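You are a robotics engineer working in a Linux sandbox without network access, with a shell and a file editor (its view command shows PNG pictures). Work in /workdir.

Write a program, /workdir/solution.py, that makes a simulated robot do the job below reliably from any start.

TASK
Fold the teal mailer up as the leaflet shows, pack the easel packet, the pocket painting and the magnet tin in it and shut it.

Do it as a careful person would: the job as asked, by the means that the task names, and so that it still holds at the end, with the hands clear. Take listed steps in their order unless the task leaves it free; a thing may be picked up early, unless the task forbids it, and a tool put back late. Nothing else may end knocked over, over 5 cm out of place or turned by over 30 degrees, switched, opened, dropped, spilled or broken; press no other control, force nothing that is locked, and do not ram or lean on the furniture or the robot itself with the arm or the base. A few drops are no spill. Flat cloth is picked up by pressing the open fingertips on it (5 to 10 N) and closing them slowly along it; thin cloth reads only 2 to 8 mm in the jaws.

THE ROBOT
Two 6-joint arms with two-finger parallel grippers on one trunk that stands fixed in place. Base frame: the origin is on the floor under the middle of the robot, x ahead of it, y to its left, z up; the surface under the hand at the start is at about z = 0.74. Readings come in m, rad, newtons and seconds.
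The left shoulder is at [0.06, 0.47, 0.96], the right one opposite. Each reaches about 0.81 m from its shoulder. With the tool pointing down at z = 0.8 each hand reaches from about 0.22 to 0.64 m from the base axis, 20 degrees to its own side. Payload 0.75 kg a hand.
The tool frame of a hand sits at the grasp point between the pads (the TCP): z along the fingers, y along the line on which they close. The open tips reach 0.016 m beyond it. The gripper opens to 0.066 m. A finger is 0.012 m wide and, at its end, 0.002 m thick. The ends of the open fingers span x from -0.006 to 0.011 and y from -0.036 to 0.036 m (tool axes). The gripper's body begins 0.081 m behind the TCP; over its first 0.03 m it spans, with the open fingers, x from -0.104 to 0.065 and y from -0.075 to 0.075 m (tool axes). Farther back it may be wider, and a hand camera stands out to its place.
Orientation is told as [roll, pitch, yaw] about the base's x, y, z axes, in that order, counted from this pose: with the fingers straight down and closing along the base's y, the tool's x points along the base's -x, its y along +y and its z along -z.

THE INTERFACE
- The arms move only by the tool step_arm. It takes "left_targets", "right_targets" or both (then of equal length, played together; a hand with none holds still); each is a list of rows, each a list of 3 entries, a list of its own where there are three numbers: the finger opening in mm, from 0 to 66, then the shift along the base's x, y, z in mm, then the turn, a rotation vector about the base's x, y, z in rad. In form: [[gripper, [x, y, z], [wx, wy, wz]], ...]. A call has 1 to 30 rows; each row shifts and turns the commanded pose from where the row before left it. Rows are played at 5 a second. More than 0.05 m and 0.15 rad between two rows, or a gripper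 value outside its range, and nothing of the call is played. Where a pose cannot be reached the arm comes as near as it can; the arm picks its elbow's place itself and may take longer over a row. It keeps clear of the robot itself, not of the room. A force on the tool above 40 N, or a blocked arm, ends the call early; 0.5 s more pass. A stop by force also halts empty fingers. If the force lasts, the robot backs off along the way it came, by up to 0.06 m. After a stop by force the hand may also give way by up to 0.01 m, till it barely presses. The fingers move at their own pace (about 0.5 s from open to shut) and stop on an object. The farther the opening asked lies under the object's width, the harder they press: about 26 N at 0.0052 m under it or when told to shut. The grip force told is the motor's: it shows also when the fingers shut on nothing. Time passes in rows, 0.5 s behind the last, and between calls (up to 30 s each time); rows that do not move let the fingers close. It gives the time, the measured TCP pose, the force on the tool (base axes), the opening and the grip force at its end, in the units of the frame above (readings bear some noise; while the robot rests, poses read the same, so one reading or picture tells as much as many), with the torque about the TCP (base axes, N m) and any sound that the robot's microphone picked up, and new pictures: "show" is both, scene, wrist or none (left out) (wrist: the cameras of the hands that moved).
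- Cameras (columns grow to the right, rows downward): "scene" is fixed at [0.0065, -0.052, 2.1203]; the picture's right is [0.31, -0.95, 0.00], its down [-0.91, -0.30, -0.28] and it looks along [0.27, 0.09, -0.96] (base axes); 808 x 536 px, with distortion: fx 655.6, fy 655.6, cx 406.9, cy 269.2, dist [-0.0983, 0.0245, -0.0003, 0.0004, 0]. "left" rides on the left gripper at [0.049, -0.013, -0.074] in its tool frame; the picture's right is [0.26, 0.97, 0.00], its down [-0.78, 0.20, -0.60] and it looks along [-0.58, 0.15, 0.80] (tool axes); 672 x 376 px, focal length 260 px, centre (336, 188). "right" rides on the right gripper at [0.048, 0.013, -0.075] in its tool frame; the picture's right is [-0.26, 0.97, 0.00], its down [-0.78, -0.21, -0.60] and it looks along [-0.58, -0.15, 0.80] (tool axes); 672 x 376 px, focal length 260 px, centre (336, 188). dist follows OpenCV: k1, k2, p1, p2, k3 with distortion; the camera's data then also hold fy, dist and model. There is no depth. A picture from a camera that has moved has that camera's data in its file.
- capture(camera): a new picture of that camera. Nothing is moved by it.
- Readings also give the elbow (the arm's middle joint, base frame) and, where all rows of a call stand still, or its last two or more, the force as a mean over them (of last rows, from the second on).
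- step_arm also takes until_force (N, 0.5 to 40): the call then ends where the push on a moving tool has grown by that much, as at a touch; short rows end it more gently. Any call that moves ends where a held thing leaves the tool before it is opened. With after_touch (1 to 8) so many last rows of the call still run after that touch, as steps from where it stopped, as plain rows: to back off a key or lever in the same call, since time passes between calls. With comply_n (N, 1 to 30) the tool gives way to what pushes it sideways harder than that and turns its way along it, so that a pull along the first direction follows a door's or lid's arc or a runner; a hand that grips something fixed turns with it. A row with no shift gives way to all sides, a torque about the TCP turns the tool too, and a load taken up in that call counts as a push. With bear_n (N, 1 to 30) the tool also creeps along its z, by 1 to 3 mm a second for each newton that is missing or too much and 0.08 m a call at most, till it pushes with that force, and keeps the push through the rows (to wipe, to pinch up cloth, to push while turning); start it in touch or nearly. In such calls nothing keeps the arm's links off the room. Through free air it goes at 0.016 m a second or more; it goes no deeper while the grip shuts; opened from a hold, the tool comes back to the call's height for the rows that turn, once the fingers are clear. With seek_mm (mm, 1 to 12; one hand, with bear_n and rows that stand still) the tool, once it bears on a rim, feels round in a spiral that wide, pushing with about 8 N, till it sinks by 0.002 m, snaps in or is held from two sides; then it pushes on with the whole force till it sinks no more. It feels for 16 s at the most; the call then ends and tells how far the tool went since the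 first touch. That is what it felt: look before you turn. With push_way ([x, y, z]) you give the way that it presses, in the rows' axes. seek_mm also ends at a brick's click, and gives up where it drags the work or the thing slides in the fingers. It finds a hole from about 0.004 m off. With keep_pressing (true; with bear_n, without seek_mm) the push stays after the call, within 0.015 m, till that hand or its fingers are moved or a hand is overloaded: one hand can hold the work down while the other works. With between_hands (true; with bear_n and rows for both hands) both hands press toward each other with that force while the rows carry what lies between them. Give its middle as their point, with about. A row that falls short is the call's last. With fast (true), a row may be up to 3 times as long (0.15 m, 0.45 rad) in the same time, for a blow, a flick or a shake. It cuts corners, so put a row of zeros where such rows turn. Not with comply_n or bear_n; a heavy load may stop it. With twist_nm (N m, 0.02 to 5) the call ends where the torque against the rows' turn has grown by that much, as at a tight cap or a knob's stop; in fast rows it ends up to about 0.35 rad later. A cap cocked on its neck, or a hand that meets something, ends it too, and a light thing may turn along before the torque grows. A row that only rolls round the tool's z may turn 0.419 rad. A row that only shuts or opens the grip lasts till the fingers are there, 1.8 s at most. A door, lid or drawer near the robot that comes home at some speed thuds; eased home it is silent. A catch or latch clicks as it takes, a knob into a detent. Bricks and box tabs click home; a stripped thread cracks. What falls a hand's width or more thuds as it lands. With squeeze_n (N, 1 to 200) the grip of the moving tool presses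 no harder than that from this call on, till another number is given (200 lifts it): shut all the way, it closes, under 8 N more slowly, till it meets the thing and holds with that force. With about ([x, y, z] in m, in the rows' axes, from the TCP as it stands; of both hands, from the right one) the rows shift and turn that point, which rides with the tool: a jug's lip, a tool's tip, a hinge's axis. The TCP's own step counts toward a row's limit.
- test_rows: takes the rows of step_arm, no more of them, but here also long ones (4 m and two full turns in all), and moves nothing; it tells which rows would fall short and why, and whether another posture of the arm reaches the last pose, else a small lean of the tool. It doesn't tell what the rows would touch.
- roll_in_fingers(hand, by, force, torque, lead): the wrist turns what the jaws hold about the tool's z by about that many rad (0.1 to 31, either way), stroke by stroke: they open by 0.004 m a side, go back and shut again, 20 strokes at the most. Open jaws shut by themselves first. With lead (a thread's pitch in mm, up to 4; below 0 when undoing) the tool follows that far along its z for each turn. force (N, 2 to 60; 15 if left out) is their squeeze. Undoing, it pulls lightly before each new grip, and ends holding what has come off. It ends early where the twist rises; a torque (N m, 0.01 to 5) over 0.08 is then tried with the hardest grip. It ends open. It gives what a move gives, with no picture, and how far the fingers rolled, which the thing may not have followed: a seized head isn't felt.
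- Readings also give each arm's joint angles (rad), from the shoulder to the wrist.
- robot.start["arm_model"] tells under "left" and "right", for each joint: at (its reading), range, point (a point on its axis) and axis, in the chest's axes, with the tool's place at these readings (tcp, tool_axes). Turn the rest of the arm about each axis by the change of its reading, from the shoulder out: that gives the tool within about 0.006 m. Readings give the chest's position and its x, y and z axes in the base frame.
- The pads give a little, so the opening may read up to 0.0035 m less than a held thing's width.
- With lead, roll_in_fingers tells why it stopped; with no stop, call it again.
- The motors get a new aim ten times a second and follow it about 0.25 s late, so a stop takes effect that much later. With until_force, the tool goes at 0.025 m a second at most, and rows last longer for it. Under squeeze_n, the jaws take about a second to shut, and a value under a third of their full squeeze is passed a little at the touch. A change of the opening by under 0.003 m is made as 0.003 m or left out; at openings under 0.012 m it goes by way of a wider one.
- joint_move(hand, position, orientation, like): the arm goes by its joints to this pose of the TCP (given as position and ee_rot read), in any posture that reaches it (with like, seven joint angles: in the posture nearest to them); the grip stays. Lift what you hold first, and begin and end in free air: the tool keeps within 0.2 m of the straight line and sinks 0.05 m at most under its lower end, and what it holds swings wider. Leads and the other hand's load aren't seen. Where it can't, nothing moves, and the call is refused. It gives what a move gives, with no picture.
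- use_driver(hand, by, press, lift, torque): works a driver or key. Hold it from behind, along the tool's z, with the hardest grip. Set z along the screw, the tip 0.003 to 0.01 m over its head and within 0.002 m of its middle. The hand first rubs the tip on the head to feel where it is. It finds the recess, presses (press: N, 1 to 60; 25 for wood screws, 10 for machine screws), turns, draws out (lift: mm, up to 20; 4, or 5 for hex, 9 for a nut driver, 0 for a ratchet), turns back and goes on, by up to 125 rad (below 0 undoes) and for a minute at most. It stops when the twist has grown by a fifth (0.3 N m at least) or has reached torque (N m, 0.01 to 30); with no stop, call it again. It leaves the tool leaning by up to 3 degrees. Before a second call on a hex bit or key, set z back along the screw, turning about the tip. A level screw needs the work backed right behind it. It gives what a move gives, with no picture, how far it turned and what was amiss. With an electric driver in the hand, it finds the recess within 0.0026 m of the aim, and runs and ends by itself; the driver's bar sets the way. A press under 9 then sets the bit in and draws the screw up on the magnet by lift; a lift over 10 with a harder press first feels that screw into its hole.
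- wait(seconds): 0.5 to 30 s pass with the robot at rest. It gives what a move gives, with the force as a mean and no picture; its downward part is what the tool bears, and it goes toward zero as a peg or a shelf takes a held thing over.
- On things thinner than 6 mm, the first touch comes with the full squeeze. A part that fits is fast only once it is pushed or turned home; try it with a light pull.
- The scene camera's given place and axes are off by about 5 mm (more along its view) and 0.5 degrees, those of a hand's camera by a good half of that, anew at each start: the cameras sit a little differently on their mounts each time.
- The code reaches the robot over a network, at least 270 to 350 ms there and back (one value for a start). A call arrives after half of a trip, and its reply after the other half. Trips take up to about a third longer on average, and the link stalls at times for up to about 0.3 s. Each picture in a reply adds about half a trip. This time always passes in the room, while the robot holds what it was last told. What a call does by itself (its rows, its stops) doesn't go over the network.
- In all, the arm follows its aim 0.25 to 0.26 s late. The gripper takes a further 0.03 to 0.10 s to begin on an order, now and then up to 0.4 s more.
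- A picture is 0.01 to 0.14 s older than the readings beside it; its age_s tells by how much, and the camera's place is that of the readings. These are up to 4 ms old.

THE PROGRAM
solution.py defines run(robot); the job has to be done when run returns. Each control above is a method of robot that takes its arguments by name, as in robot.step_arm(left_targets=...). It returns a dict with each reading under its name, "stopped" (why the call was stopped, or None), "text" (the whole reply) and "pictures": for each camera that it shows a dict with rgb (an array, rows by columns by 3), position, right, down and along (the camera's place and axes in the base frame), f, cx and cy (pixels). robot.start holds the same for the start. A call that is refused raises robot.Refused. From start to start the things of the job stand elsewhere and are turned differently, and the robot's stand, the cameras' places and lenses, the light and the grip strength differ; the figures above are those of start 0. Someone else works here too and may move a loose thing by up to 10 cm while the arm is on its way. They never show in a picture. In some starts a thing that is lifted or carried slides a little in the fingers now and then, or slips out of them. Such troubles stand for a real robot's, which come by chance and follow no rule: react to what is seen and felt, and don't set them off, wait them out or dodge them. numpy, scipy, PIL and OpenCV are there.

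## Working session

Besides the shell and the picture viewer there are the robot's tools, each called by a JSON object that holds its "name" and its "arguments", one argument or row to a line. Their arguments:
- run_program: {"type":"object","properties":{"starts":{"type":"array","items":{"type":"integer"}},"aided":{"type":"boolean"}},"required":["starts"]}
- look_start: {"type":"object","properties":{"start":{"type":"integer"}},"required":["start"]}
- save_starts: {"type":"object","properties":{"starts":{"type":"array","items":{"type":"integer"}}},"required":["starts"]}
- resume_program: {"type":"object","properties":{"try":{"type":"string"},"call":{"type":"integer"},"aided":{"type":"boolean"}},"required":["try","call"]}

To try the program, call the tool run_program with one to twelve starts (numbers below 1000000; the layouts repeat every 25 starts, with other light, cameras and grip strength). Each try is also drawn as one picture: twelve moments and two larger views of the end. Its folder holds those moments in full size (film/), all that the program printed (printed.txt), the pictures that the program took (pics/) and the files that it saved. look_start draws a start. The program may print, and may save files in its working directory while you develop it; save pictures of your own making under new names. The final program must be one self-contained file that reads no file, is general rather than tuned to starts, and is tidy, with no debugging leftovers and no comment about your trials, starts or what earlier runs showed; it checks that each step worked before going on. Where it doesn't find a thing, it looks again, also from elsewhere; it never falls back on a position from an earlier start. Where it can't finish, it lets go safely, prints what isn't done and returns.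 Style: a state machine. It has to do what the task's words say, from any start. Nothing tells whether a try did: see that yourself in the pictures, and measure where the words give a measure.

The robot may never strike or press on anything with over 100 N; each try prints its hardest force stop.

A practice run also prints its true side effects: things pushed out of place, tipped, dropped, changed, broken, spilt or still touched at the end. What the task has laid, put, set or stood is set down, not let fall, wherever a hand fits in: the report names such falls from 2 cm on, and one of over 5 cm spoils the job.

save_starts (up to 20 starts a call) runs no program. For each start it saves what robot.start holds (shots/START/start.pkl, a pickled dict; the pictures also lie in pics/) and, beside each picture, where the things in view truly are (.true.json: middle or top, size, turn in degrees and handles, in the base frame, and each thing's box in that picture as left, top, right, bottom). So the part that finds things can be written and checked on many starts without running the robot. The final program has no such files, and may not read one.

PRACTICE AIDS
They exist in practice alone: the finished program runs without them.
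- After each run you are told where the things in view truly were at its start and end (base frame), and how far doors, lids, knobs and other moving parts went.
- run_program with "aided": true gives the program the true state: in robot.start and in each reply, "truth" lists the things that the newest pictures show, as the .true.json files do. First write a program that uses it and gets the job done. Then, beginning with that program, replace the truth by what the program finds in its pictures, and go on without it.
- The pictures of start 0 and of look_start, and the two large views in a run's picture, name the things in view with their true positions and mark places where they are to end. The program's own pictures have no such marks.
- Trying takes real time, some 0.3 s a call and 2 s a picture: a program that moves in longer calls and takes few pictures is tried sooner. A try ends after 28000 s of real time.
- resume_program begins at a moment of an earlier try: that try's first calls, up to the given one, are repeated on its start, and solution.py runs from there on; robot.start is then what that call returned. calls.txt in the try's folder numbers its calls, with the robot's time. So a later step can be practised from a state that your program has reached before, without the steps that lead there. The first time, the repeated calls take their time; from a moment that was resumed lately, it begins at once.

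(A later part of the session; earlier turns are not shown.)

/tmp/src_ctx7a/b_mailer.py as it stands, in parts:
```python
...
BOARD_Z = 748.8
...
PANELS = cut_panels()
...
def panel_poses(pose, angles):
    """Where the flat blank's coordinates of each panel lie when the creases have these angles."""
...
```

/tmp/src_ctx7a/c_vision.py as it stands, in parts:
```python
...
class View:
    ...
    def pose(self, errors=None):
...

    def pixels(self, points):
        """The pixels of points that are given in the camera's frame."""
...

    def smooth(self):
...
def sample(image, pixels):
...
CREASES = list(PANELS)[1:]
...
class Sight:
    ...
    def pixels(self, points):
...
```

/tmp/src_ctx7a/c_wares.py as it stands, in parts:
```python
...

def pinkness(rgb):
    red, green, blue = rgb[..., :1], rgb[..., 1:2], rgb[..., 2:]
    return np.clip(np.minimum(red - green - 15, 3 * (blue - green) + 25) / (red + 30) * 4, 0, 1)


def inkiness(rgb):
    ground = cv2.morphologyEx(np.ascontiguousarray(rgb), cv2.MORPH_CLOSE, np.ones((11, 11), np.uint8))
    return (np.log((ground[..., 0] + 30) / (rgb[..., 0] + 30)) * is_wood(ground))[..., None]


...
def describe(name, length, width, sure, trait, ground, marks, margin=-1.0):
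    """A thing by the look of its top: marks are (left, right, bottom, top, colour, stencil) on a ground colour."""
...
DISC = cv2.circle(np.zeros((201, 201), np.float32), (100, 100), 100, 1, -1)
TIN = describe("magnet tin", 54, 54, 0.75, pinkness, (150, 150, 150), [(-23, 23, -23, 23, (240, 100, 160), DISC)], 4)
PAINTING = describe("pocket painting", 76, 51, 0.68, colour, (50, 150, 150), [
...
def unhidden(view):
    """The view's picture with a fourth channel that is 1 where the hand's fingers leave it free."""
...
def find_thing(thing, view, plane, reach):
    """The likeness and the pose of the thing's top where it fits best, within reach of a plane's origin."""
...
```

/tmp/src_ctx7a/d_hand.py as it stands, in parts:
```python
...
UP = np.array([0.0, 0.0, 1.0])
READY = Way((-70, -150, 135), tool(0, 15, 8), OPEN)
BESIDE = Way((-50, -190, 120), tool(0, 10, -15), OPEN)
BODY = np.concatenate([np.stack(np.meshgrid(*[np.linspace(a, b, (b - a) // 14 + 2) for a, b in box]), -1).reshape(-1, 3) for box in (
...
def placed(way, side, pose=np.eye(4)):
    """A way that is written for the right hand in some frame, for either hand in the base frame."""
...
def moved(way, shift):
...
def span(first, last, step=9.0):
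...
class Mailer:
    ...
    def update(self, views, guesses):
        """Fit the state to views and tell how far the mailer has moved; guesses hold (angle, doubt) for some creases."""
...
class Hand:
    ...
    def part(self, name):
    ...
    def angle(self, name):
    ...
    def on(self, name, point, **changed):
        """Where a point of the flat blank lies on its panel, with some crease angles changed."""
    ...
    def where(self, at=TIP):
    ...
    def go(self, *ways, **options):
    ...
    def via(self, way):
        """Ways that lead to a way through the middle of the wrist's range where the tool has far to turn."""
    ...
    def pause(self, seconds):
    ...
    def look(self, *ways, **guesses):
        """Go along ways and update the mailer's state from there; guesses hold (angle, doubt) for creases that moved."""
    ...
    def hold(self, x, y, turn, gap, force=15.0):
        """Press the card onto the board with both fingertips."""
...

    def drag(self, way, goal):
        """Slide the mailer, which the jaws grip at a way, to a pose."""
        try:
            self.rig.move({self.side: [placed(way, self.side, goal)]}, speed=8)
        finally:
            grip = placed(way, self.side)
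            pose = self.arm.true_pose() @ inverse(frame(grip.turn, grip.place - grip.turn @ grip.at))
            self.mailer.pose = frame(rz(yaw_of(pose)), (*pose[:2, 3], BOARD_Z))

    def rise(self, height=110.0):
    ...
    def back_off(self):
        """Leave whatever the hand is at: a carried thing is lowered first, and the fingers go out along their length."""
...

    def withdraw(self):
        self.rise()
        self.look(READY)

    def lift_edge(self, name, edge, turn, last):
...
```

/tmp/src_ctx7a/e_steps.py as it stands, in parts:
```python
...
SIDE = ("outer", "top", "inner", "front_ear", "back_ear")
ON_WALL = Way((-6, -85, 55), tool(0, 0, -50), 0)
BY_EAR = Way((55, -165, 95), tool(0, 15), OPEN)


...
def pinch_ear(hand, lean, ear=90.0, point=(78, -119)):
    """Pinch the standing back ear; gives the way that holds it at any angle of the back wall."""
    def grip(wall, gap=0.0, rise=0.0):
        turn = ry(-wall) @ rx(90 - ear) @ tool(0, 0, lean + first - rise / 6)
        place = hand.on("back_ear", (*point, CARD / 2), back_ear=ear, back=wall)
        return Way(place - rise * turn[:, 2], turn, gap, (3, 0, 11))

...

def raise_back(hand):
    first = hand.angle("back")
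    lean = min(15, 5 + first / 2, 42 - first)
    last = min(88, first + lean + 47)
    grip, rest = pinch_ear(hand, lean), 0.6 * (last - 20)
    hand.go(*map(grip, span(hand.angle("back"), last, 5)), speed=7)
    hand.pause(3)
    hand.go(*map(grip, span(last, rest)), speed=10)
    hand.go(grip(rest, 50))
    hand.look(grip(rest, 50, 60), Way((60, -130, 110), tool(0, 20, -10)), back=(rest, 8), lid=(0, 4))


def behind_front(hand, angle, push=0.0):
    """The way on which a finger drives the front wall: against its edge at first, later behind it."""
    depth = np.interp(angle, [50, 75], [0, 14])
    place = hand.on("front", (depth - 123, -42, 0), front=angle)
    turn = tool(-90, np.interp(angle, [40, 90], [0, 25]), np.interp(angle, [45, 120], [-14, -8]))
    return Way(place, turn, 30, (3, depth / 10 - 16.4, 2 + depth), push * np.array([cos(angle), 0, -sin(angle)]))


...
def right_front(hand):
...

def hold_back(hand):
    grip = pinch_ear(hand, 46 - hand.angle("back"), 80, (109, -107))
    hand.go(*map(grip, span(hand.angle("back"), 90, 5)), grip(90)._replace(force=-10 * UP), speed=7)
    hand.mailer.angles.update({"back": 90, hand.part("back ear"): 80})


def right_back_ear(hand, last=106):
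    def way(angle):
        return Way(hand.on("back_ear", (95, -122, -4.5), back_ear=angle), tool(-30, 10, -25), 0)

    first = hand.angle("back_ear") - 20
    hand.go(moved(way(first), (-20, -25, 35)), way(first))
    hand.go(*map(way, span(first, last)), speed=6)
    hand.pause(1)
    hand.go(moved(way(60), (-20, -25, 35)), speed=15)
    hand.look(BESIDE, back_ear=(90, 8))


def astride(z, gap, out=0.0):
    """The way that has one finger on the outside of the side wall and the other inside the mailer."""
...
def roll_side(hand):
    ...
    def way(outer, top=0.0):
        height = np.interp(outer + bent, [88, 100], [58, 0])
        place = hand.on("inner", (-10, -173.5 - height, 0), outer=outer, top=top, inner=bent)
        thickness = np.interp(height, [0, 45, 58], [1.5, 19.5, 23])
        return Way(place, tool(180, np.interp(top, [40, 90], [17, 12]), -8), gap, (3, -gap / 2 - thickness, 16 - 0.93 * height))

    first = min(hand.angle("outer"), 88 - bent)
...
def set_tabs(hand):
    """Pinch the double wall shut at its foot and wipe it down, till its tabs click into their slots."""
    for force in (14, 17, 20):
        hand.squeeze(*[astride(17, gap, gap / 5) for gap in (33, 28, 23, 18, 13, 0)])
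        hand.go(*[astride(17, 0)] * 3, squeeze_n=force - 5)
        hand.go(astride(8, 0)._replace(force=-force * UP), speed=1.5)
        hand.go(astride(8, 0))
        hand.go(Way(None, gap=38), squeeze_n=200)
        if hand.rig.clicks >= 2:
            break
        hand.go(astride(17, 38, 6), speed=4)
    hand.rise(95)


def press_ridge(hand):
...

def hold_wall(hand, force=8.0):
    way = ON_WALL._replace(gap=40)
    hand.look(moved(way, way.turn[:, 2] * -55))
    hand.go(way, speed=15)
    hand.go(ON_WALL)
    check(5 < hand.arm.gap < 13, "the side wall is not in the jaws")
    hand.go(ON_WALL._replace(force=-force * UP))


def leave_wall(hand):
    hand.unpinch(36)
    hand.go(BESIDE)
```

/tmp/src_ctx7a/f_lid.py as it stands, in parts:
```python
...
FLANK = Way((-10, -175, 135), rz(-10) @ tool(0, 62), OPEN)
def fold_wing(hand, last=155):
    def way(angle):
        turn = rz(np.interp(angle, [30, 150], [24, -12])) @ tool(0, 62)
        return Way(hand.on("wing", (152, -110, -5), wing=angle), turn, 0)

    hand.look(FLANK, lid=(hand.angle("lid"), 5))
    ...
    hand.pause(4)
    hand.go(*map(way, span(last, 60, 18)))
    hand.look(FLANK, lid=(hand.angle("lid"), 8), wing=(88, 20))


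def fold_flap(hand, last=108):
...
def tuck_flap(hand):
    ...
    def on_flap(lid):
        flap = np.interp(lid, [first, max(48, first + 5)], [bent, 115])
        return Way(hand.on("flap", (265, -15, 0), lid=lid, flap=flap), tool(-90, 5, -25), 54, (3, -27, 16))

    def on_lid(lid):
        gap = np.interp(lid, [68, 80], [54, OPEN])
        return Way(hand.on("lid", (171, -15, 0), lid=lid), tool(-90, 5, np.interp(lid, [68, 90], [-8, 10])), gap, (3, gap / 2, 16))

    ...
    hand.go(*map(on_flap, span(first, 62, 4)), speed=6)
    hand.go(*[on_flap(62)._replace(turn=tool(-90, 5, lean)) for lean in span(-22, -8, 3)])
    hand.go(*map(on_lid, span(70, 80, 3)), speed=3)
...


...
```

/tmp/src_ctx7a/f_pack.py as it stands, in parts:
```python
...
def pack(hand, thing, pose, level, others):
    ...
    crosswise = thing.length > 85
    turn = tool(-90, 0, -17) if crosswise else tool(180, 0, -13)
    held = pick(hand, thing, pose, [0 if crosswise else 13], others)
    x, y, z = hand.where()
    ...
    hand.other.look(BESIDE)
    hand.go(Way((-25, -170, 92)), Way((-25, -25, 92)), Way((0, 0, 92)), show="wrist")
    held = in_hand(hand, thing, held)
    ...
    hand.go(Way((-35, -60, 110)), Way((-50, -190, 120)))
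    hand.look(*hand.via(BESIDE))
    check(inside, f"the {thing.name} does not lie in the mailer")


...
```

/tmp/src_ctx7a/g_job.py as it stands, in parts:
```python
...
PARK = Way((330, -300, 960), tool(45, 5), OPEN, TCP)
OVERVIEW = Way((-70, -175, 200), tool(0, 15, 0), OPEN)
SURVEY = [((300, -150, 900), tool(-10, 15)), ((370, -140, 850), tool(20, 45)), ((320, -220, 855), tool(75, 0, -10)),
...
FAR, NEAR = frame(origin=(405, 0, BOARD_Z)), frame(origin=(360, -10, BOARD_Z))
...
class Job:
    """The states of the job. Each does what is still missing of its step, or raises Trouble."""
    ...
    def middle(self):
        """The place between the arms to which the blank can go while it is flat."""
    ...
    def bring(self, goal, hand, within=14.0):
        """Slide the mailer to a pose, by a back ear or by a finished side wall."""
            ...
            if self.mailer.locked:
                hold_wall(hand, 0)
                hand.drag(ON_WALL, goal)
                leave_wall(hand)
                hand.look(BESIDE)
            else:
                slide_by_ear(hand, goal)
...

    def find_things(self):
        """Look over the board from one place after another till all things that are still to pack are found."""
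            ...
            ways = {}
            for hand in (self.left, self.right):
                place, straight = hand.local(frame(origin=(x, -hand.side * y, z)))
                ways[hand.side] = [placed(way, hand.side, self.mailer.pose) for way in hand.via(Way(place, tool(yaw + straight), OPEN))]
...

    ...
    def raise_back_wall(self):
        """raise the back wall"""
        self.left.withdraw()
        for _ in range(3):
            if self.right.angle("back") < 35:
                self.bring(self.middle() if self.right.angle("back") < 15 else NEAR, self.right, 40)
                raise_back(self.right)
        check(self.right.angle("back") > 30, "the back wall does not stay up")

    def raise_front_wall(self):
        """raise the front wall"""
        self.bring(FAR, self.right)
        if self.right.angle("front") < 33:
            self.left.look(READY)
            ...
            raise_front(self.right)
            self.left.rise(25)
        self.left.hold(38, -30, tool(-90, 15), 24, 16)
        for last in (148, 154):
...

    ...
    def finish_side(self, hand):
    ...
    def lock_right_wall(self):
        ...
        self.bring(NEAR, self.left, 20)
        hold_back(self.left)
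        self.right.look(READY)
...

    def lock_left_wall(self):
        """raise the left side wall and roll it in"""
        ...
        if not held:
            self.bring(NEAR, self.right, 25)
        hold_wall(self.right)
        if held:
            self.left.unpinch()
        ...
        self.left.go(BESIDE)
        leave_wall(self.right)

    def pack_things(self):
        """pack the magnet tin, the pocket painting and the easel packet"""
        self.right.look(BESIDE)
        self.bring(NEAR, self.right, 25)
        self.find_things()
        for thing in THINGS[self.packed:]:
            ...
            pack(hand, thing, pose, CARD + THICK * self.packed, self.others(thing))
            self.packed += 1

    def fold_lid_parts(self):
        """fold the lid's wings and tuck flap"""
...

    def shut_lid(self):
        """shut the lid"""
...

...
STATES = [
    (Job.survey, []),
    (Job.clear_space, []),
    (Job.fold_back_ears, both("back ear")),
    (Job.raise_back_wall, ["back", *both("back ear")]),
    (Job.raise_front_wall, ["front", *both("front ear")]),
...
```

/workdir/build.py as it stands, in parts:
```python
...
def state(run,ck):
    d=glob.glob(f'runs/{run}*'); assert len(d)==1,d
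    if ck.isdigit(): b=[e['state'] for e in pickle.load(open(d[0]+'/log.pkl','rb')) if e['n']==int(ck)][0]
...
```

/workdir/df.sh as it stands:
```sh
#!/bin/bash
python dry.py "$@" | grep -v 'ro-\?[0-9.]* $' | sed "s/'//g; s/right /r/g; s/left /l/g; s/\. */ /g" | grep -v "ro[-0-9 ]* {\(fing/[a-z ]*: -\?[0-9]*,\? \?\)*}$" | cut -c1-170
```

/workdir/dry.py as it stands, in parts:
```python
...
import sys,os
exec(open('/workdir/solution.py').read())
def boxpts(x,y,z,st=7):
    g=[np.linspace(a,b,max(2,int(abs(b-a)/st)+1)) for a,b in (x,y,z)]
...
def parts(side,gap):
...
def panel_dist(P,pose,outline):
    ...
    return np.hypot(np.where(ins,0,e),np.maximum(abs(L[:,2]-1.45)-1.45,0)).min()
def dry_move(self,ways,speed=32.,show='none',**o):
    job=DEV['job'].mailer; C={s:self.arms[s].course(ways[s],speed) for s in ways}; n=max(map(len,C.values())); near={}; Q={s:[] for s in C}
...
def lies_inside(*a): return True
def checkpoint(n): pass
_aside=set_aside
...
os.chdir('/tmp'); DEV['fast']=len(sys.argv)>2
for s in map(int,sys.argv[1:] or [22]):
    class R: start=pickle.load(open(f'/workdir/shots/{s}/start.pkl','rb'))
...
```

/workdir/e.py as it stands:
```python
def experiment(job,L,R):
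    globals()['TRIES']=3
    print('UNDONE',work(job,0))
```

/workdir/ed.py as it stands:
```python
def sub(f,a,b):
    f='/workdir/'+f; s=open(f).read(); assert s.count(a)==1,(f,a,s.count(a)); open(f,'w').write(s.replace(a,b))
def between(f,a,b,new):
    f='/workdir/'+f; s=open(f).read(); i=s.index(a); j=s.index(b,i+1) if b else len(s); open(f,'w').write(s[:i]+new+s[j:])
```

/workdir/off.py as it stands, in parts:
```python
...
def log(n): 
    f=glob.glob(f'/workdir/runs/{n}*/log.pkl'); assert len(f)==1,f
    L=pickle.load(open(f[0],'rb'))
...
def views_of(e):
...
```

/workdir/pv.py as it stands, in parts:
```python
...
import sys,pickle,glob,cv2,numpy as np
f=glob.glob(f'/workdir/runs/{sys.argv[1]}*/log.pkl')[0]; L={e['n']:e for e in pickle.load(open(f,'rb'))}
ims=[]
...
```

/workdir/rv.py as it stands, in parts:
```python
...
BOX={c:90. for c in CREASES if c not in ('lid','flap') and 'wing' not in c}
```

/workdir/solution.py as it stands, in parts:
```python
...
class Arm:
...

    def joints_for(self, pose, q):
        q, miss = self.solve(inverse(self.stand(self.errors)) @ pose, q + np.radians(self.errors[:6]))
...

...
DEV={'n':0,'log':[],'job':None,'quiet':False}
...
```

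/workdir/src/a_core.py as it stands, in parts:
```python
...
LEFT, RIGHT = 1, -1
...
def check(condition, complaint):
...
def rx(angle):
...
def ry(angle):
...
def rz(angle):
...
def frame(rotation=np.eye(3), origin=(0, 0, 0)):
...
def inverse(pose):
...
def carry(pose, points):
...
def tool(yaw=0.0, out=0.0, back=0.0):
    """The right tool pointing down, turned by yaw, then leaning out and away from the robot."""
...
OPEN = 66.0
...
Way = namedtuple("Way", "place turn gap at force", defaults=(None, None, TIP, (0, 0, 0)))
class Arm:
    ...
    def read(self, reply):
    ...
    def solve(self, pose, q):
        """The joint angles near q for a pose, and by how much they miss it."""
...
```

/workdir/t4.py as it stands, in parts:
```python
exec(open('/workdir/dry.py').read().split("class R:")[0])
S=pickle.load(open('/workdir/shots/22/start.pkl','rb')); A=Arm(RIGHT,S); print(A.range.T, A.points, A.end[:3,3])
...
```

View /workdir/v/a.png

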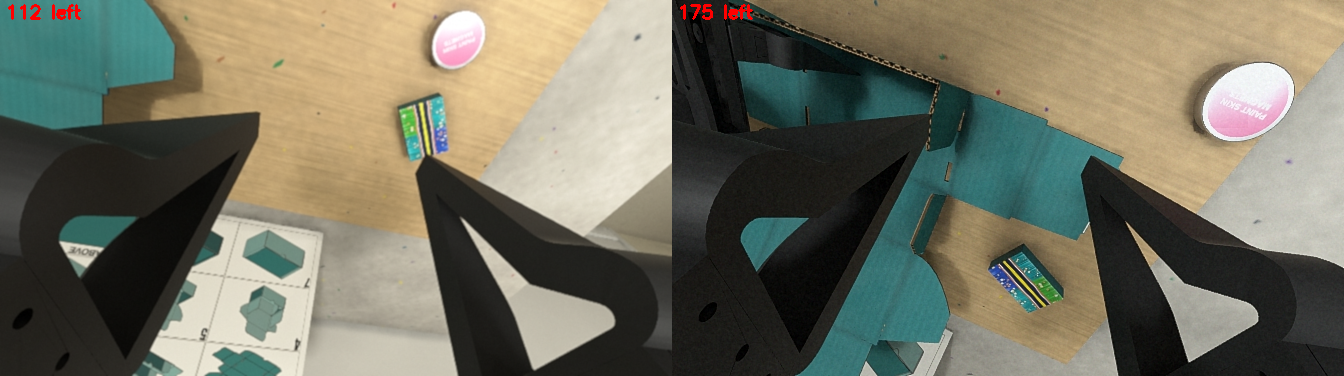

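```bash
cd /workdir && cat > t11.py <<'E'
# tin detector over logged pictures: caches views
exec(open('/workdir/off.py').read())
import os
C=[]
for r in sys.argv[1:]:
    L=log(r); tin=None
    for e in L:
        for t in e['reply'].get('truth',[]):
            if t['name']=='magnet tin': tin=np.array(t['centre'])*1000+[0,0,8]
        if e['n']>17 and tin is not None:
            for v in views_of(e): C.append((r,e['n'],v,tin))
def new(rgb):
    red, green, blue = rgb[..., :1], rgb[..., 1:2], rgb[..., 2:]
    pink = np.minimum(red - green - 15, 3 * (blue - green) + 25) / (red + 30) * 4
    glare = np.minimum((np.minimum(red, blue) - 190) / 30, (np.minimum(red,blue) - green + 8) / 12)
    return np.clip(np.maximum(pink, glare), 0, 1)
T2=describe("magnet tin", 54, 54, 0.75, new, (150, 150, 150), [(-24, 24, -24, 24, (240, 100, 160), DISC)], 5)
T1=TIN; out=[]; false=[]
for r,n,v,tin in C:
    vis=(sample(unhidden(v),v.pixels(carry(inverse(v.pose())@frame(origin=tin),T1.points)))[...,3]>.99).mean()
    if vis>.9:
        row=[]
        for TIN in (T1,T2):
            sc,P=find_thing(TIN,v,frame(origin=tin),60); row+=[sc,*(P[:2,3]-tin[:2])]
        c=sample(v.smooth(),v.pixels(carry(inverse(v.pose()),(tin+[[[-15,0,0],[0,15,0],[0,-15,0]]])))).reshape(-1,3); c=c[c[:,1].argmax()]
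        if row[0]<.85 or row[3]<.85: print(r[4:],n,v.arm.name[0],np.round(row,2),c.round())
        out.append(row)
    elif vis==0 and n%2:
        TIN=T2; false.append((round(find_thing(TIN,v,frame(origin=(500,150*v.arm.side,BOARD_Z+16)),280)[0],2),r[4:],n))
out=np.array(out); print(len(out),np.median(out,0)); print(len(false),sorted(false)[-6:])
E
python t11.py 050_start1/ 050_start12 050_start5 050_start8 2>&1 | tail -60
```

```text
Traceback (most recent call last):
  File "/workdir/t11.py", line 6, in <module>
    L=log(r); tin=None
  File "<string>", line 6, in log
AssertionError: []
```

```bash
cd /workdir && sed -i "s#f=glob.glob(f'/workdir/runs/{n}\*/log.pkl'); assert#f=glob.glob(f'/workdir/runs/{n}/log.pkl') or glob.glob(f'/workdir/runs/{n}*/log.pkl'); assert#" off.py && sed -i "s#d=glob.glob(f'runs/{run}\*'); assert#d=glob.glob(f'runs/{run}') or glob.glob(f'runs/{run}*'); assert#" build.py && sed -i "s#f=glob.glob(f'/workdir/runs/{sys.argv\[1\]}\*/log.pkl')\[0\]#f=sorted(glob.glob(f'/workdir/runs/{sys.argv[1]}*/log.pkl'))[0]#" pv.py && timeout 560 python t11.py 050_start1 050_start12 050_start5 050_start8 2>&1 | tail -45
```

```text
start1 112 l [ 0.64 -4.73  7.7   0.98 -8.77  5.68] [255. 236. 249.]
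start1 232 l [ 0.6  -4.7   7.99  0.98 -8.67  5.99] [255. 238. 253.]
start12 48 l [ 0.84  1.86 -4.44  0.86  0.97 -3.64] [202. 166. 178.]
start12 142 l [ 0.56  6.42  1.82  0.93  3.4  -1.03] [233. 236. 237.]
start12 167 l [ 0.59  6.    1.88  0.94  3.61 -0.76] [237. 240. 240.]
start12 170 l [ 0.59  6.96  1.92  0.94  3.65 -0.84] [231. 234. 235.]
start12 175 l [ 0.56  6.28  1.65  0.93  3.52 -1.15] [241. 244. 245.]
start12 194 l [ 0.68  4.11  1.93  0.95  4.34 -0.75] [244. 247. 247.]
start12 209 l [ 0.66  3.99  1.11  0.93  4.39 -1.95] [220. 223. 225.]
start12 224 l [ 0.67  4.22  0.98  0.83  4.44 -2.93] [200. 204. 204.]
start12 244 l [ 0.49  7.24  2.09  0.91  3.11 -1.78] [216. 219. 220.]
start12 325 l [ 0.69  3.67  1.12  0.95  4.05 -1.47] [235. 239. 241.]
start5 311 l [ 0.01 17.13 -1.34  0.01 17.13  6.65] [19. 32. 67.]
start5 315 l [ 0.02 22.4  10.51  0.02 22.43 10.51] [115. 123. 107.]
start5 317 l [ 0.03 34.98 -6.42  0.03 35.96 -4.48] [ 26. 122. 123.]
start5 326 l [ 0.03 34.46 -8.76  0.03 35.96 -7.81] [ 29. 131. 132.]
start5 327 r [  0. -60. -60.   0. -60. -60.] [233. 198. 143.]
start5 331 r [ 0.   37.72 24.    0.   40.08 23.95] [181. 151. 102.]
start5 339 l [  0.    51.82 -10.79   0.    34.   -17.25] [202. 169. 116.]
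start5 345 l [  0.    43.48 -15.92   0.    43.48 -15.92] [220. 184. 127.]
start5 350 l [  0. -60. -60.   0. -60. -60.] [ 54. 115. 111.]
start5 362 l [ 0.   38.76 14.62  0.   38.76 14.62] [194. 162. 110.]
start5 368 l [  0.    40.9   -4.61   0.    35.29 -16.29] [214. 180. 123.]
start5 373 l [  0.    44.02 -10.45   0.    54.09  -8.66] [229. 192. 131.]
start5 384 r [ 0.   31.25 27.5   0.   17.21 27.62] [215. 182. 128.]
start5 391 r [ 0.   28.7  31.36  0.   30.75 30.  ] [226. 189. 129.]
start5 392 r [ 0.   44.26 37.85  0.   37.98 38.02] [209. 174. 118.]
start5 398 r [  0. -60. -60.   0. -60. -60.] [201. 167. 113.]
start5 403 r [  0. -60. -60.   0. -60. -60.] [213. 177. 119.]
start5 415 l [ 0.   40.9  12.53  0.   40.76 14.67] [193. 161. 110.]
start5 421 r [ 0.   47.55 29.89  0.   25.36 36.8 ] [208. 173. 117.]
start5 441 r [  0.   -18.76 -43.01   0.   -18.76 -43.01] [232. 214.  65.]
start5 446 l [  0.   -17.72 -47.88   0.   -20.64 -43.95] [193. 188.  74.]
68 [ 0.87  2.88 -1.02  0.96  2.15 -1.5 ]
153 [(np.float64(0.37), 'start12', 275), (np.float64(0.42), 'start12', 31), (np.float64(0.47), 'start12', 23), (np.float64(0.48), 'start12', 35), (np.float64(0.55), 'start12', 85), (np.float64(0.57), 'start12', 177)]
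```

```bash
cd /workdir && cat > /tmp/p.py <<'E'
exec(open('/workdir/ed.py').read())
between('src/c_wares.py','def pinkness','def inkiness','''def pinkness(rgb):
    """Pink, or the white of a glare on it."""
    red, green, blue = rgb[..., :1], rgb[..., 1:2], rgb[..., 2:]
    pink = np.minimum(red - green - 15, 3 * (blue - green) + 25) / (red + 30) * 4
    glare = np.minimum((np.minimum(red, blue) - 185) / 30, (np.minimum(red, blue) - green + 8) / 12)
    return np.clip(np.maximum(pink, glare), 0, 1)


''')
sub('src/c_wares.py','[(-23, 23, -23, 23, (240, 100, 160), DISC)], 4)','[(-24, 24, -24, 24, (240, 100, 160), DISC)], 5)')
sub('src/d_hand.py','READY = Way((-70, -150, 135), tool(0, 15, 8), OPEN)','READY = Way((-65, -155, 135), tool(50, 18, 0), OPEN)')
sub('src/d_hand.py','BESIDE = Way((-50, -190, 120), tool(0, 10, -15), OPEN)','BESIDE = Way((-45, -180, 140), tool(62, 18, -10), OPEN)')
sub('src/g_job.py','OVERVIEW = Way((-70, -175, 200), tool(0, 15, 0), OPEN)','OVERVIEW = Way((-60, -175, 200), tool(55, 15), OPEN)')
sub('src/d_hand.py','''    def drag(self, way, goal):''','''    def let_up(self):
        """End a hold. The fingers close in before they rise, since they would lift the mailer by a wall."""
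        self.go(Way(None))
        self.go(Way(self.where() + 6 * UP), Way(None, gap=20), Way(None), speed=3)

    def drag(self, way, goal):''')
sub('src/d_hand.py','''    def withdraw(self):
        self.rise()''','''    def withdraw(self):
        if self.arm.load.any():
            self.let_up()
        self.rise()''')
between('src/e_steps.py','    def grip(wall, gap=0.0','        place = hand.on("back_ear", (*point','''    def grip(wall, gap=0.0, rise=0.0):
        turn = ry(-wall) @ rx(90 - ear) @ tool(0, 0, max(lean + first, wall - 47) - rise / 6)
''')
between('src/e_steps.py','def raise_back','def behind_front','''def raise_back(hand):
    first = hand.angle("back")
    lean = min(15, 5 + first / 2, 42 - first)
    last = min(92, first + lean + 57)
    grip, rest = pinch_ear(hand, lean), 0.62 * (last - 18)
    hand.go(*map(grip, span(hand.angle("back"), last, 5)), speed=7)
    hand.pause(6)
    hand.go(*map(grip, span(last, rest)), speed=10)
    hand.go(grip(rest, 50))
    hand.look(grip(rest, 50, 60), Way((60, -130, 110), tool(0, 20, -10)), back=(rest, 12), lid=(0, 4))


''')
between('src/e_steps.py','def hold_back','def right_back_ear','''def hold_back(hand, wall=87):
    """Hold the back wall up by its ear, a little short of upright, so that a side wall has room to roll in."""
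    grip = pinch_ear(hand, 42 - hand.angle("back"), 80, (109, -107))
    hand.go(*map(grip, span(hand.angle("back"), wall, 5)), grip(wall)._replace(force=-10 * UP), speed=7)
    hand.mailer.angles.update({"back": wall, hand.part("back ear"): 80})
    return grip


def lower_back(hand, grip, wall=46):
    hand.go(*map(grip, span(hand.angle("back"), wall, 5)), speed=5)
    hand.mailer.angles["back"] = wall


''')
sub('src/e_steps.py','''        hand.go(astride(17, 38, 6), speed=4)
    hand.rise(95)
''','''        hand.go(astride(17, 38, 6), speed=4)
    hand.rise(95)
    check(hand.rig.clicks, "the tabs of a side wall did not click")
''')
sub('src/e_steps.py','''speed=10)
    check(hand.rig.clicks, "the tabs of a side wall did not click")
    hand.mailer.lock''','''speed=10)
    hand.mailer.lock''')
sub('src/e_steps.py','''ON_WALL = Way((-6, -85, 55), tool(0, 0, -50), 0)
''','''ON_WALL = Way((-6, -85, 55), tool(0, 0, -50), 0)
ACROSS = ON_WALL._replace(place=(-22, 85, 55))
''')
between('src/e_steps.py','def hold_wall','def leave_wall','''def hold_wall(hand, force=8.0, grip=ON_WALL):
    way = grip._replace(gap=40)
    hand.look(moved(way, way.turn[:, 2] * -55))
    hand.go(way, speed=15)
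    hand.go(grip)
    check(5 < hand.arm.gap < 13, "the side wall is not in the jaws")
    hand.go(grip._replace(force=-force * UP))


''')
sub('src/f_lid.py','wing=(88, 20))','wing=(80, 35))')
between('src/g_job.py','        self.left.withdraw()\n        for _ in range(3):','    def raise_front_wall','''        for _ in range(3):
            if self.right.angle("back") < 40:
                self.bring(self.middle() if self.right.angle("back") < 15 else NEAR, self.right, 40)
                self.left.look(READY)
                self.left.hold(-28, -55, tool(-90, 20), 40, 16)
                raise_back(self.right)
                self.left.withdraw()
        check(self.right.angle("back") > 33, "the back wall does not stay up")

''')
sub('src/g_job.py','''            self.left.rise(25)
''','''            self.left.let_up()
''')
between('src/g_job.py','        hold_back(self.left)','    def lock_left_wall','''        grip = hold_back(self.left)
        try:
            self.right.look(READY, back=(self.right.angle("back"), 4))
            right_front(self.right)
            if self.right.angle("back_ear") < 87:
                right_back_ear(self.right)
            self.finish_side(self.right)
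        except Trouble:
            self.right.back_off()
            lower_back(self.left, grip)
            raise

''')
between('src/g_job.py','''        for hand in (self.left, self.right):
            flap =''','    def shut_lid','''        if self.right.angle("flap") < 50:
            hold_wall(self.left)
            self.right.go(BESIDE, FLANK)
            fold_flap(self.right)
            self.right.go(BESIDE)
            leave_wall(self.left)
            check(self.right.angle("flap") > 45, "the tuck flap does not stay bent")
        for hand in (self.left, self.right):
            if hand.angle("wing") < 82:
                hand.go(BESIDE, FLANK)
                hold_wall(hand.other, 10, ACROSS)
                for last in (155, 163):
                    if hand.angle("wing") < 82:
                        fold_wing(hand, last)
                leave_wall(hand.other)
                hand.go(BESIDE)
                check(hand.angle("wing") > 78, "a wing does not stay in")

''')
sub('src/f_pack.py','''    hand.look(*hand.via(BESIDE))
    check(inside''','''    hand.go(*hand.via(BESIDE))
    check(inside''')
sub('src/g_job.py','''            self.packed += 1
''','''            self.packed += 1
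            hand.look(BESIDE)
''')
E
python /tmp/p.py && python build.py e.py && ./df.sh 22
```

```text
#### layout 22 (333,-18)  
-- survey
-- clear_space
ASIDE pocke (419,272) -141 -> (370,340) -141  
-- fold_back_ears
33 lift_back_ear r[  85 -106 35 ] ro0 8 {hands: 31}
38 fold_back_ear r[ 85 -34 29 ] ro0 1 {hands: 22}
39 fold_back_ear r[  85 -115 91 ] ro-0 2 {hands: 22}
61 lift_back_ear l[ 85 106 35 ] ro0 8 {hands: 17}
62 lift_back_ear l[ 85 129 39 ] ro0 5 {hands: 33}
-- raise_back_wall
97 raise_back r[ 47 -85 37 ] ro0 9 {fing/rback ear: 1, d405/flap: 6}
-- raise_front_wall
108 slide_by_ear r[107 -85 37 ] ro0 8 {fing/rback ear: 1, d405/flap: 0, fing/lid: 0, fing/rwing: 0}
115 hold l[ 3 30 3 ] ro2 3 {rail/lback ear: 7}
118 lift_front r[-116 -42 19 ] ro2 9 {hands: 34}
119 lift_front r[-116 -42 4 ] ro2 9 {hands: 33, rail/plate: 14}
120 lift_front r[-108 -42 4 ] ro2 9 {hands: 25}
121 lift_front r[-89 -42 49 ] ro2 6 {hands: 16}
122 lift_front r[-111 -42 52 ] ro2 9 {hands: 24}
124 raise_front r[-110 -42 8 ] ro2 9 {hands: 30}
125 raise_front r[-31 -42 58 ] ro2 1 {hands: 18}
127 - l[ 3 30 3 ] ro2 3 {rail/lback ear: 7}
128 - l[ 3 30 9 ] ro2 3 {rail/lback ear: 9}
130 hold l[38 30 3 ] ro2 2 {rail/lback ear: 7}
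132 crease_front r[  7 -42 34 ] ro2 0 {hands: 28}
133 crease_front r[-70 -60 105 ] ro2 6 {hands: 28}
135 withdraw l[38 30 3 ] ro2 2 {rail/lback ear: 7}
136 withdraw l[38 30 9 ] ro2 2 {rail/lback ear: 9}
-- fold_front_ears
143 fold_front_ear l[-42 47 14 ] ro0 2 {fing/lfront ear: 0, hands: 16, fing/front: 2}
144 fold_front_ear l[-20 140 100 ] ro0 5 {hands: 16, fing/front: 2, fing/lfront ear: 2}
154 fold_front_ear r[-42 -47 14 ] ro0 2 {fing/rfront ear: 0, hands: 16, fing/front: 2}
155 fold_front_ear r[ -20 -140 100 ] ro0 5 {hands: 16, fing/front: 2, fing/rfront ear: 2}
-- raise_right_wall
-- lock_right_wall
190 hold_back l[39 88 54 ] ro2 0 {cam/front: 2, cam/lfront ear: 4}
192 right_front r[-81 -62 48 ] ro1 8 {cam/plate: 10}
193 right_front r[-56 -62 56 ] ro1 7 {cam/plate: 10}
199 roll_side r[-10 -70 19 ] ro-2 2 {hands: 33}
200 set_tabs r[-10 -84 17 ] ro-2 1 {hands: 32, fing/rfront ear: 0}
201 set_tabs r[-10 -84 17 ] ro-2 1 {hands: 32, fing/rfront ear: 0}
202 set_tabs r[-10 -85 8 ] ro-2 1 {hands: 33, fing/rfront ear: 0}
203 set_tabs r[-10 -85 8 ] ro-2 1 {hands: 34, fing/rfront ear: 0}
204 set_tabs r[-10 -85 8 ] ro-2 1 {hands: 34}
205 set_tabs r[-10 -85 95 ] ro-2 1 {hands: 32}
208 press_ridge r[ -5 -83 72 ] ro-0 2 {hands: 29}
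209 press_ridge r[ -5 -83 72 ] ro-0 2 {hands: 29}
210 press_ridge r[ -5 -83 72 ] ro-0 2 {hands: 29}
211 press_ridge r[ -5 -83 72 ] ro-0 2 {hands: 29}
212 press_ridge r[-13 -83 97 ] ro-0 3 {hands: 29}
-- lock_left_wall
217 - l[39 88 54 ] ro2 0 {cam/front: 8, cam/lfront ear: 10}
218 - l[39 88 54 ] ro2 0 {cam/front: 8, cam/lfront ear: 10}
229 lift_side l[ -0 190 53 ] ro0 9 {d405/lwing: 9}
239 roll_side l[-10 70 19 ] ro-2 1 {hands: 21}
240 set_tabs l[-10 84 17 ] ro-2 0 {hands: 20, fing/lfront ear: 0}
241 set_tabs l[-10 84 17 ] ro-2 0 {hands: 20, fing/lfront ear: 0}
242 set_tabs l[-10 85 8 ] ro-2 0 {hands: 20, fing/lfront ear: 0}
243 set_tabs l[-10 85 8 ] ro-2 0 {hands: 22, fing/lfront ear: 0}
244 set_tabs l[-10 85 8 ] ro-2 0 {hands: 22}
245 set_tabs l[-10 85 95 ] ro-2 1 {hands: 20}
247 press_ridge l[-10 83 87 ] ro-0 2 {hands: 34}
248 press_ridge l[-5 83 72 ] ro-0 2 {hands: 19}
249 press_ridge l[-5 83 72 ] ro-0 2 {hands: 19}
250 press_ridge l[-5 83 72 ] ro-0 2 {hands: 19}
251 press_ridge l[-5 83 72 ] ro-0 2 {hands: 19}
252 press_ridge l[-13 83 97 ] ro-0 2 {hands: 19}
-- pack_things
270 set_down l[5 0 5 ] ro-1 9 {cam/flap: 7, cam/lid: 7}
271 set_down l[5 0 5 ] ro-1 9 {cam/lid: 7}
272 set_down l[ 5 0 91 ] ro-2 0 {cam/lid: 7, cam/flap: 7}
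287 set_down l[ 5 0 21 ] ro-2 0 {cam/flap: 7, cam/lid: 7}
288 set_down l[ 5 0 21 ] ro-2 0 {cam/lid: 7}
289 set_down l[ 5 0 91 ] ro-2 0 {cam/lid: 7, cam/flap: 7}
303 pack r[-0 -0 92 ] ro2 8 {rail/flap: 8}
304 set_down r[ 4 -0 42 ] ro2 8 {rail/flap: 3, rail/lid: 3}
305 set_down r[ 4 -0 42 ] ro2 8 {fing/front: 2, rail/lid: 3}
306 set_down r[ 4 -0 91 ] ro2 8 {rail/lid: 3, rail/flap: 3}
-- fold_lid_parts
319 fold_flap r[ 16 -55 163 ] ro-1 5 {rail/rwing: 8}
320 fold_flap r[ 20 -55 196 ] ro-0 5 {rail/rwing: 8}
329 hold_wall r[-64 85 90 ] ro1 8 {cam/plate: 12}
330 hold_wall r[-22 85 55 ] ro1 8 {cam/plate: 13, fing/front: 0}
335 fold_wing l[ 35 50 100 ] ro-0 9 {fing/lwing: 0, hands: 15}
336 fold_wing l[ 29 99 100 ] ro-0 7 {hands: 16}
340 fold_wing l[ 39 47 100 ] ro-0 9 {hands: 15, fing/lid: 2, fing/lwing: 1}
341 fold_wing l[ 29 99 100 ] ro-0 7 {hands: 16, fing/lid: 2, fing/lwing: 1}
345 leave_wall r[-60 85 87 ] ro1 8 {fing/front: 3, cam/plate: 13}
349 hold_wall l[-64 -85 90 ] ro1 7 {cam/plate: 12}
350 hold_wall l[-22 -85 55 ] ro1 7 {cam/plate: 13, fing/front: 0}
355 fold_wing r[ 35 -50 100 ] ro-0 9 {fing/rwing: 0, hands: 15}
356 fold_wing r[ 29 -99 100 ] ro-0 7 {hands: 16}
360 fold_wing r[ 39 -47 100 ] ro-0 9 {hands: 15, fing/lid: 2, fing/rwing: 1}
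361 fold_wing r[ 29 -99 100 ] ro-0 7 {hands: 16, fing/lid: 2, fing/rwing: 1}
365 leave_wall l[-60 -85 87 ] ro1 7 {fing/front: 3, cam/plate: 13}
-- shut_lid
374 tuck_flap r[-26 -15 150 ] ro2 5 {rail/lid: 0, rail/flap: 0, cam/flap: 0, wrist/flap: 0, fing/flap: 0}
Trouble in the step shut the lid: the lid does not stay shut 
-- shut_lid
Trouble in the step shut the lid: the lid does not stay shut 
-- shut_lid
Trouble in the step shut the lid: the lid does not stay shut 
UNDONE [shut the lid]
rows 4567
```

```bash
cd /workdir && cat > cl.py <<'E'
# static clearances
exec(open('/workdir/rv.py').read())
_d=open('/workdir/dry.py').read(); exec(_d[_d.index('def boxpts'):_d.index('def dry_move')])
from scipy.spatial import cKDTree
def body(way,side):
    w=placed(way,side); T=frame(w.turn,w.place-w.turn@w.at); return {k:carry(T,v) for k,v in parts(side,way.gap).items()}
def hands(a,b):
    return min((round(cKDTree(P).query(Q)[0].min()),k,l) for k,P in a.items() for l,Q in b.items())
def near(B,ang,lim=12):
    PP=panel_poses(np.eye(4),{**dict.fromkeys(CREASES,0.),**ang})
    return {k+'/'+n:round(d) for k,P in B.items() for n,p in PANELS.items() for d in [panel_dist(P,PP[n],p.outline)] if d<lim}
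def onp(name,pt,ang): return carry(panel_poses(np.eye(4),{**dict.fromkeys(CREASES,0.),**ang})[name],pt)
E
cat > /tmp/a.py <<'E'
exec(open('/workdir/cl.py').read())
P=[body(Way(onp('right wing',(152,-110,-5),{**BOX,'right wing':a}),rz(np.interp(a,[30,150],[24,-12]))@tool(0,62),0),RIGHT) for a in (90,120,150,163)]
for x,z,l in ((-22,55,-50),(-12,57,-50),(-6,55,-50),(-12,60,-55),(-14,58,-52),(-20,58,-45)):
    B=body(Way((x,85,z),tool(0,0,l),8.5),LEFT); print(x,z,l,min(hands(B,p) for p in P),{k:v for k,v in near(B,{**BOX,'flap':60}).items() if 'right' not in k}, round(min(np.maximum(Q[:,0]+360-187,Q[:,2]-87).min() for Q in B.values())))
for y,o in ((50,35),(55,40),(45,30)):
    B=body(Way((-54,y,55),tool(-90,o,0),3),LEFT); print('front',y,o,min(hands(B,p) for p in P),near(B,{**BOX,'flap':60,'left wing':90,'right wing':130}))
E
python /tmp/a.py
```

```text
-22 55 -50 (14, 'd405', 'cam') {'fing/front': 0} 26
-12 57 -50 (8, 'd405', 'cam') {'fing/front': 3} 36
-6 55 -50 (6, 'd405', 'cam') {'fing/front': 4} 42
-12 60 -55 (14, 'fing', 'cam') {'fing/front': 2} 32
-14 58 -52 (13, 'd405', 'cam') {'fing/front': 2} 33
-20 58 -45 (7, 'd405', 'rail') {'fing/front': 3} 31
front 50 35 (44, 'cam', 'cam') {'fing/front': 3}
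front 55 40 (48, 'cam', 'cam') {'fing/front': 3, 'd405/front': 7, 'd405/left front ear': 7, 'd405/left outer': 3, 'd405/left top': 5, 'd405/left inner': 8}
front 45 30 (39, 'cam', 'cam') {'fing/front': 3}
```

```bash
cd /workdir && cat > /tmp/p.py <<'E'
exec(open('/workdir/ed.py').read())
sub('src/e_steps.py','ACROSS = ON_WALL._replace(place=(-22, 85, 55))','ON_FRONT = Way((-55, 48, 55), tool(-90, 32), 0)')
sub('src/e_steps.py','check(5 < hand.arm.gap < 13, "the side wall is not in the jaws")','check(0.7 < hand.arm.gap < 13, "the wall is not in the jaws")')
sub('src/e_steps.py','42 - hand.angle("back"), 80','43 - hand.angle("back"), 80')
sub('src/g_job.py','ACROSS','ON_FRONT')
E
python /tmp/p.py && python build.py e.py && ./df.sh 22 | awk '/fold_lid_parts/{p=1} /shut_lid/{p=0} p'
cat > reach.py <<'E'
# reach of each late state under pose perturbations
import sys,io,contextlib,copy
args=sys.argv[1:]; sys.argv=['x','22','22']
src=open('/workdir/dry.py').read(); CK={}
src=src.replace('def checkpoint(n): pass','def checkpoint(n): CK[n]=copy.deepcopy(DEV["job"])').replace('sys.argv[1:] or [22]','[22]')
with contextlib.redirect_stdout(io.StringIO()): exec(src)
Job.bring=lambda *a,**k: None
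for st in map(int,args):
    base={2:frame(origin=(345,0,BOARD_Z)),3:frame(origin=(345,0,BOARD_Z)),4:FAR,5:FAR}.get(st,NEAR); bad={}
    for d in [(0,0,y) for y in (-8,-4,4,8)]+[(x,y,w) for x in (-20,20) for y in (-20,20) for w in (-4,4)]:
        job=copy.deepcopy(CK[f's{st}']); DEV['job']=job; job.mailer.pose=base@frame(rz(d[2]),(*d[:2],0))
        try:
            with contextlib.redirect_stdout(io.StringIO()): STATES[st][0](job)
        except Trouble as t:
            if 'reach' in str(t):
                while t.__context__: t=t.__context__
                f=[f for f in traceback.extract_tb(t.__traceback__) if f.name not in ('go','look','dry_move','course','joints_for')][-1]
                bad.setdefault(f.name+':'+open('/workdir/solution.py').read().split('\n')[f.lineno-1].strip()[:50],[]).append(d)
    print(st,bad)
E
python reach.py 3 4 5 6 7 & python reach.py 8 9 10 11; wait
```

```text
-- fold_lid_parts
319 fold_flap r[ 16 -55 163 ] ro-1 5 {rail/rwing: 8}
320 fold_flap r[ 20 -55 196 ] ro-0 5 {rail/rwing: 8}
329 hold_wall r[-55 19 102 ] ro2 1 {rail/flap: 0}
330 hold_wall r[-55 48 55 ] ro2 1 {rail/flap: 0}
345 leave_wall r[-55 22 97 ] ro2 1 {rail/flap: 0}
346 leave_wall r[ -45 -180 140 ] ro-0 5 {rail/flap: 0, fing/flap: 0}
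349 hold_wall l[-55 -19 102 ] ro2 2 {rail/flap: 0}
350 hold_wall l[-55 -48 55 ] ro2 2 {rail/flap: 0}
365 leave_wall l[-55 -22 97 ] ro2 2 {rail/flap: 0}
366 leave_wall l[-45 180 140 ] ro-0 4 {rail/flap: 0, fing/flap: 0}
3 {}
4 {'lift_edge:self.go(moved(way, 30 * UP - 8 * inward), moved(wa': [(0, 0, -8), (-20, -20, -4)], 'lift_edge:self.go(moved(way, -8 * inward), moved(way, -8 * i': [(-20, 20, -4)]}
5 {}
6 {}
7 {'roll_side:hand.go(Way((-20, -215, 150), tool(90, 15), gap), ': [(0, 0, 4), (0, 0, 8), (-20, -20, 4), (20, -20, 4)]}
8 {'roll_side:hand.go(Way((-20, -215, 150), tool(90, 15), gap), ': [(0, 0, -8), (-20, 20, -4), (20, 20, -4)]}
9 {'pack:hand.go(*hand.via(Way((-25, -255, z), turn)))': [(0, 0, -8), (-20, -20, -4), (-20, 20, -4)]}
10 {}
11 {'tuck_flap:hand.go(*map(on_flap, span(first, 62, 4)), speed=6': [(0, 0, -8), (0, 0, -4), (-20, -20, -4), (-20, 20, -4)]}
```

```bash
cd /workdir && cat > /tmp/p.py <<'E'
exec(open('/workdir/ed.py').read())
between('src/e_steps.py','ON_WALL = ','BY_EAR','''TO_SIDE = [Way(place, tool(0, 0, -50), 40) for place in ((-50, -85, 92), (-6, -85, 55))]
TO_FRONT = [Way(place, tool(-90, 32), OPEN) for place in ((-90, -160, 110), (-85, 30, 86), (-55, 48, 58))]
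''')
between('src/e_steps.py','def hold_wall',None,'''def hold_wall(hand, path, force=8.0):
    hand.look(BESIDE)
    hand.go(*path[:-1])
    hand.go(path[-1], speed=15)
    hand.go(Way(None, gap=0))
    check(0.7 < hand.arm.gap < 13, "the wall is not in the jaws")
    hand.go(Way(None, force=-force * UP))


def leave_wall(hand, path):
    hand.go(Way(None))
    hand.go(Way(None, gap=path[-1].gap))
    hand.go(path[-2], speed=15)
    hand.look(*path[-2::-1], BESIDE)
''')
sub('src/e_steps.py','''        return Way(place, tool(180, np.interp(top, [40, 90], [17, 12]), -8), gap, (3, -gap / 2 - thickness, 16 - 0.93 * height))
''','''        turn = tool(np.interp(outer, [40, 75], [165, 180]), np.interp(top, [40, 90], [17, 12]), -8)
        return Way(place, turn, gap, (3, -gap / 2 - thickness, 16 - 0.93 * height))
''')
sub('src/g_job.py','''                hold_wall(hand, 0)
                hand.drag(ON_WALL, goal)
                leave_wall(hand)
                hand.look(BESIDE)
''','''                hold_wall(hand, TO_SIDE, 0)
                hand.drag(TO_SIDE[-1]._replace(gap=0), goal)
                leave_wall(hand, TO_SIDE)
''')
sub('src/g_job.py','        hold_wall(self.right)\n','        hold_wall(self.right, TO_SIDE)\n')
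sub('src/g_job.py','        leave_wall(self.right)\n','        leave_wall(self.right, TO_SIDE)\n')
sub('src/g_job.py','''        self.right.look(BESIDE)
        self.bring(NEAR, self.right, 25)
        self.find_things()''','''        self.bring(NEAR, self.right, 25)
        self.find_things()''')
between('src/g_job.py','''        if self.right.angle("flap") < 50:''','    def shut_lid','''        for hand in (self.left, self.right):
            flap = hand is self.right and hand.angle("flap") < 50
            if flap or hand.angle("wing") < 82:
                hand.go(BESIDE, FLANK)
                hold_wall(hand.other, TO_FRONT, 10)
                if flap:
                    fold_flap(hand)
                    check(hand.angle("flap") > 45, "the tuck flap does not stay bent")
                for last in (155, 163):
                    if hand.angle("wing") < 82:
                        fold_wing(hand, last)
                leave_wall(hand.other, TO_FRONT)
                hand.go(BESIDE)
                check(hand.angle("wing") > 78, "a wing does not stay in")

''')
sub('src/f_pack.py','''    turn = tool(-90, 0, -17) if crosswise else tool(180, 0, -13)
''','''    yaw, lean = (-90, -17) if crosswise else (180, -13)
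    turn = tool(yaw, 0, lean)
''')
sub('src/f_pack.py','Way((-25, -255, z), turn)))','Way((-25, -255, z), tool(yaw - 15 * np.sign(yaw), 0, lean))))')
sub('src/f_pack.py','Way((-25, -25, 92)), Way','Way((-25, -25, 92), turn), Way')
sub('src/f_lid.py','(265, -15, 0), lid=lid, flap=flap), tool(-90, 5, -25)','(265, 0, 0), lid=lid, flap=flap), tool(-90, 10, -25)')
sub('src/f_lid.py','(171, -15, 0), lid=lid), tool(-90, 5, np','(171, 0, 0), lid=lid), tool(-90, 10, np')
sub('src/f_lid.py','tool(-90, 5, lean)','tool(-90, 10, lean)')
E
python /tmp/p.py && python build.py e.py && (./df.sh 22 | awk '/fold_lid_parts/{p=1} p' & python reach.py 7 8 9 10 11; wait)
```

```text
7 {}
8 {}
9 {}
10 {}
11 {'tuck_flap:hand.go(*map(on_flap, span(first, 62, 4)), speed=6': [(0, 0, -8), (0, 0, -4), (-20, -20, -4), (-20, 20, -4)]}
-- fold_lid_parts
341 fold_flap r[ 16 -55 163 ] ro-1 5 {rail/rwing: 8}
342 fold_flap r[ 20 -55 196 ] ro-0 5 {rail/rwing: 8}
343 fold_flap r[ 20 -55 196 ] ro-0 5 {hands: 35}
-- shut_lid
366 tuck_flap r[-26 -0 150 ] ro2 5 {rail/lid: 0, rail/flap: 0, cam/flap: 0, wrist/flap: 0, fing/flap: 0, d405/flap: 10}
Trouble in the step shut the lid: the lid does not stay shut 
-- shut_lid
Trouble in the step shut the lid: the lid does not stay shut 
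-- shut_lid
Trouble in the step shut the lid: the lid does not stay shut 
UNDONE [shut the lid]
rows 4538
```

```bash
cd /workdir && cat > /tmp/a.py <<'E'
exec(open('/workdir/cl.py').read())
for yaw,out,y in ((-90,5,-15),(-90,10,0),(-84,5,-15),(-80,5,-15),(-90,20,0)):
  print(yaw,out,y,end=': ')
  for lid,fl in ((0,60),(25,88),(48,115),(62,115)):
    w=placed(Way(onp('flap',(265,y,0),{**BOX,'lid':lid,'flap':fl}),tool(yaw,out,-25),54,(3,-27,16)),RIGHT,NEAR)
    T=frame(w.turn,w.place-w.turn@w.at); q=_A.solve(T,np.array([1.1,.3,1.5,0,1.3,2.8]))[0]; print(q[2:],end=' ')
  print()
E
python /tmp/a.py
```

```text
-90 5 -15: [ 1.21 -0.35  1.14  2.68] [ 1.43 -0.41  1.    2.84] [ 1.52 -0.46  0.89  2.94] [ 1.56 -0.49  0.84  2.99] 
-90 10 0: [ 1.23 -0.31  1.04  2.66] [ 1.45 -0.38  0.91  2.82] [ 1.54 -0.44  0.79  2.92] [ 1.57 -0.47  0.74  2.98] 
-84 5 -15: [ 1.19 -0.35  1.14  2.57] [ 1.41 -0.41  1.01  2.74] [ 1.51 -0.46  0.9   2.83] [ 1.54 -0.48  0.84  2.88] 
-80 5 -15: [ 1.18 -0.35  1.15  2.51] [ 1.41 -0.41  1.02  2.67] [ 1.5  -0.46  0.9   2.76] [ 1.53 -0.48  0.85  2.81] 
-90 20 0: [ 1.41 -0.19  0.79  2.56] [ 1.62 -0.3   0.65  2.75] [ 1.7  -0.39  0.52  2.87] [ 1.73 -0.45  0.47  2.94] 
```

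```bash
cd /workdir && cat > /tmp/p.py <<'E'
exec(open('/workdir/ed.py').read())
sub('src/f_lid.py','(265, 0, 0), lid=lid, flap=flap), tool(-90, 10, -25)','(265, -15, 0), lid=lid, flap=flap), tool(-82, 5, -25)')
sub('src/f_lid.py','(171, 0, 0), lid=lid), tool(-90, 10, np','(171, -8, 0), lid=lid), tool(-82, 5, np')
sub('src/f_lid.py','tool(-90, 10, lean)','tool(-82, 5, lean)')
E
python /tmp/p.py && python build.py e.py && python reach.py 11 && ./df.sh 1 8 12 20 3 16 10 24 | grep "####\|Trouble\|CRASH" | grep -v "lid does not" | tr '\n' ' '
```

```text
11 {}
#### layout 1 (382,135)   #### layout 8 (273,5)   #### layout 12 (336,-90)   #### layout 20 (278,-93)   #### layout 3 (328,42)   #### layout 16 (329,125)   #### layout 10 (287,-2)   #### layout 24 (328,115)   
```

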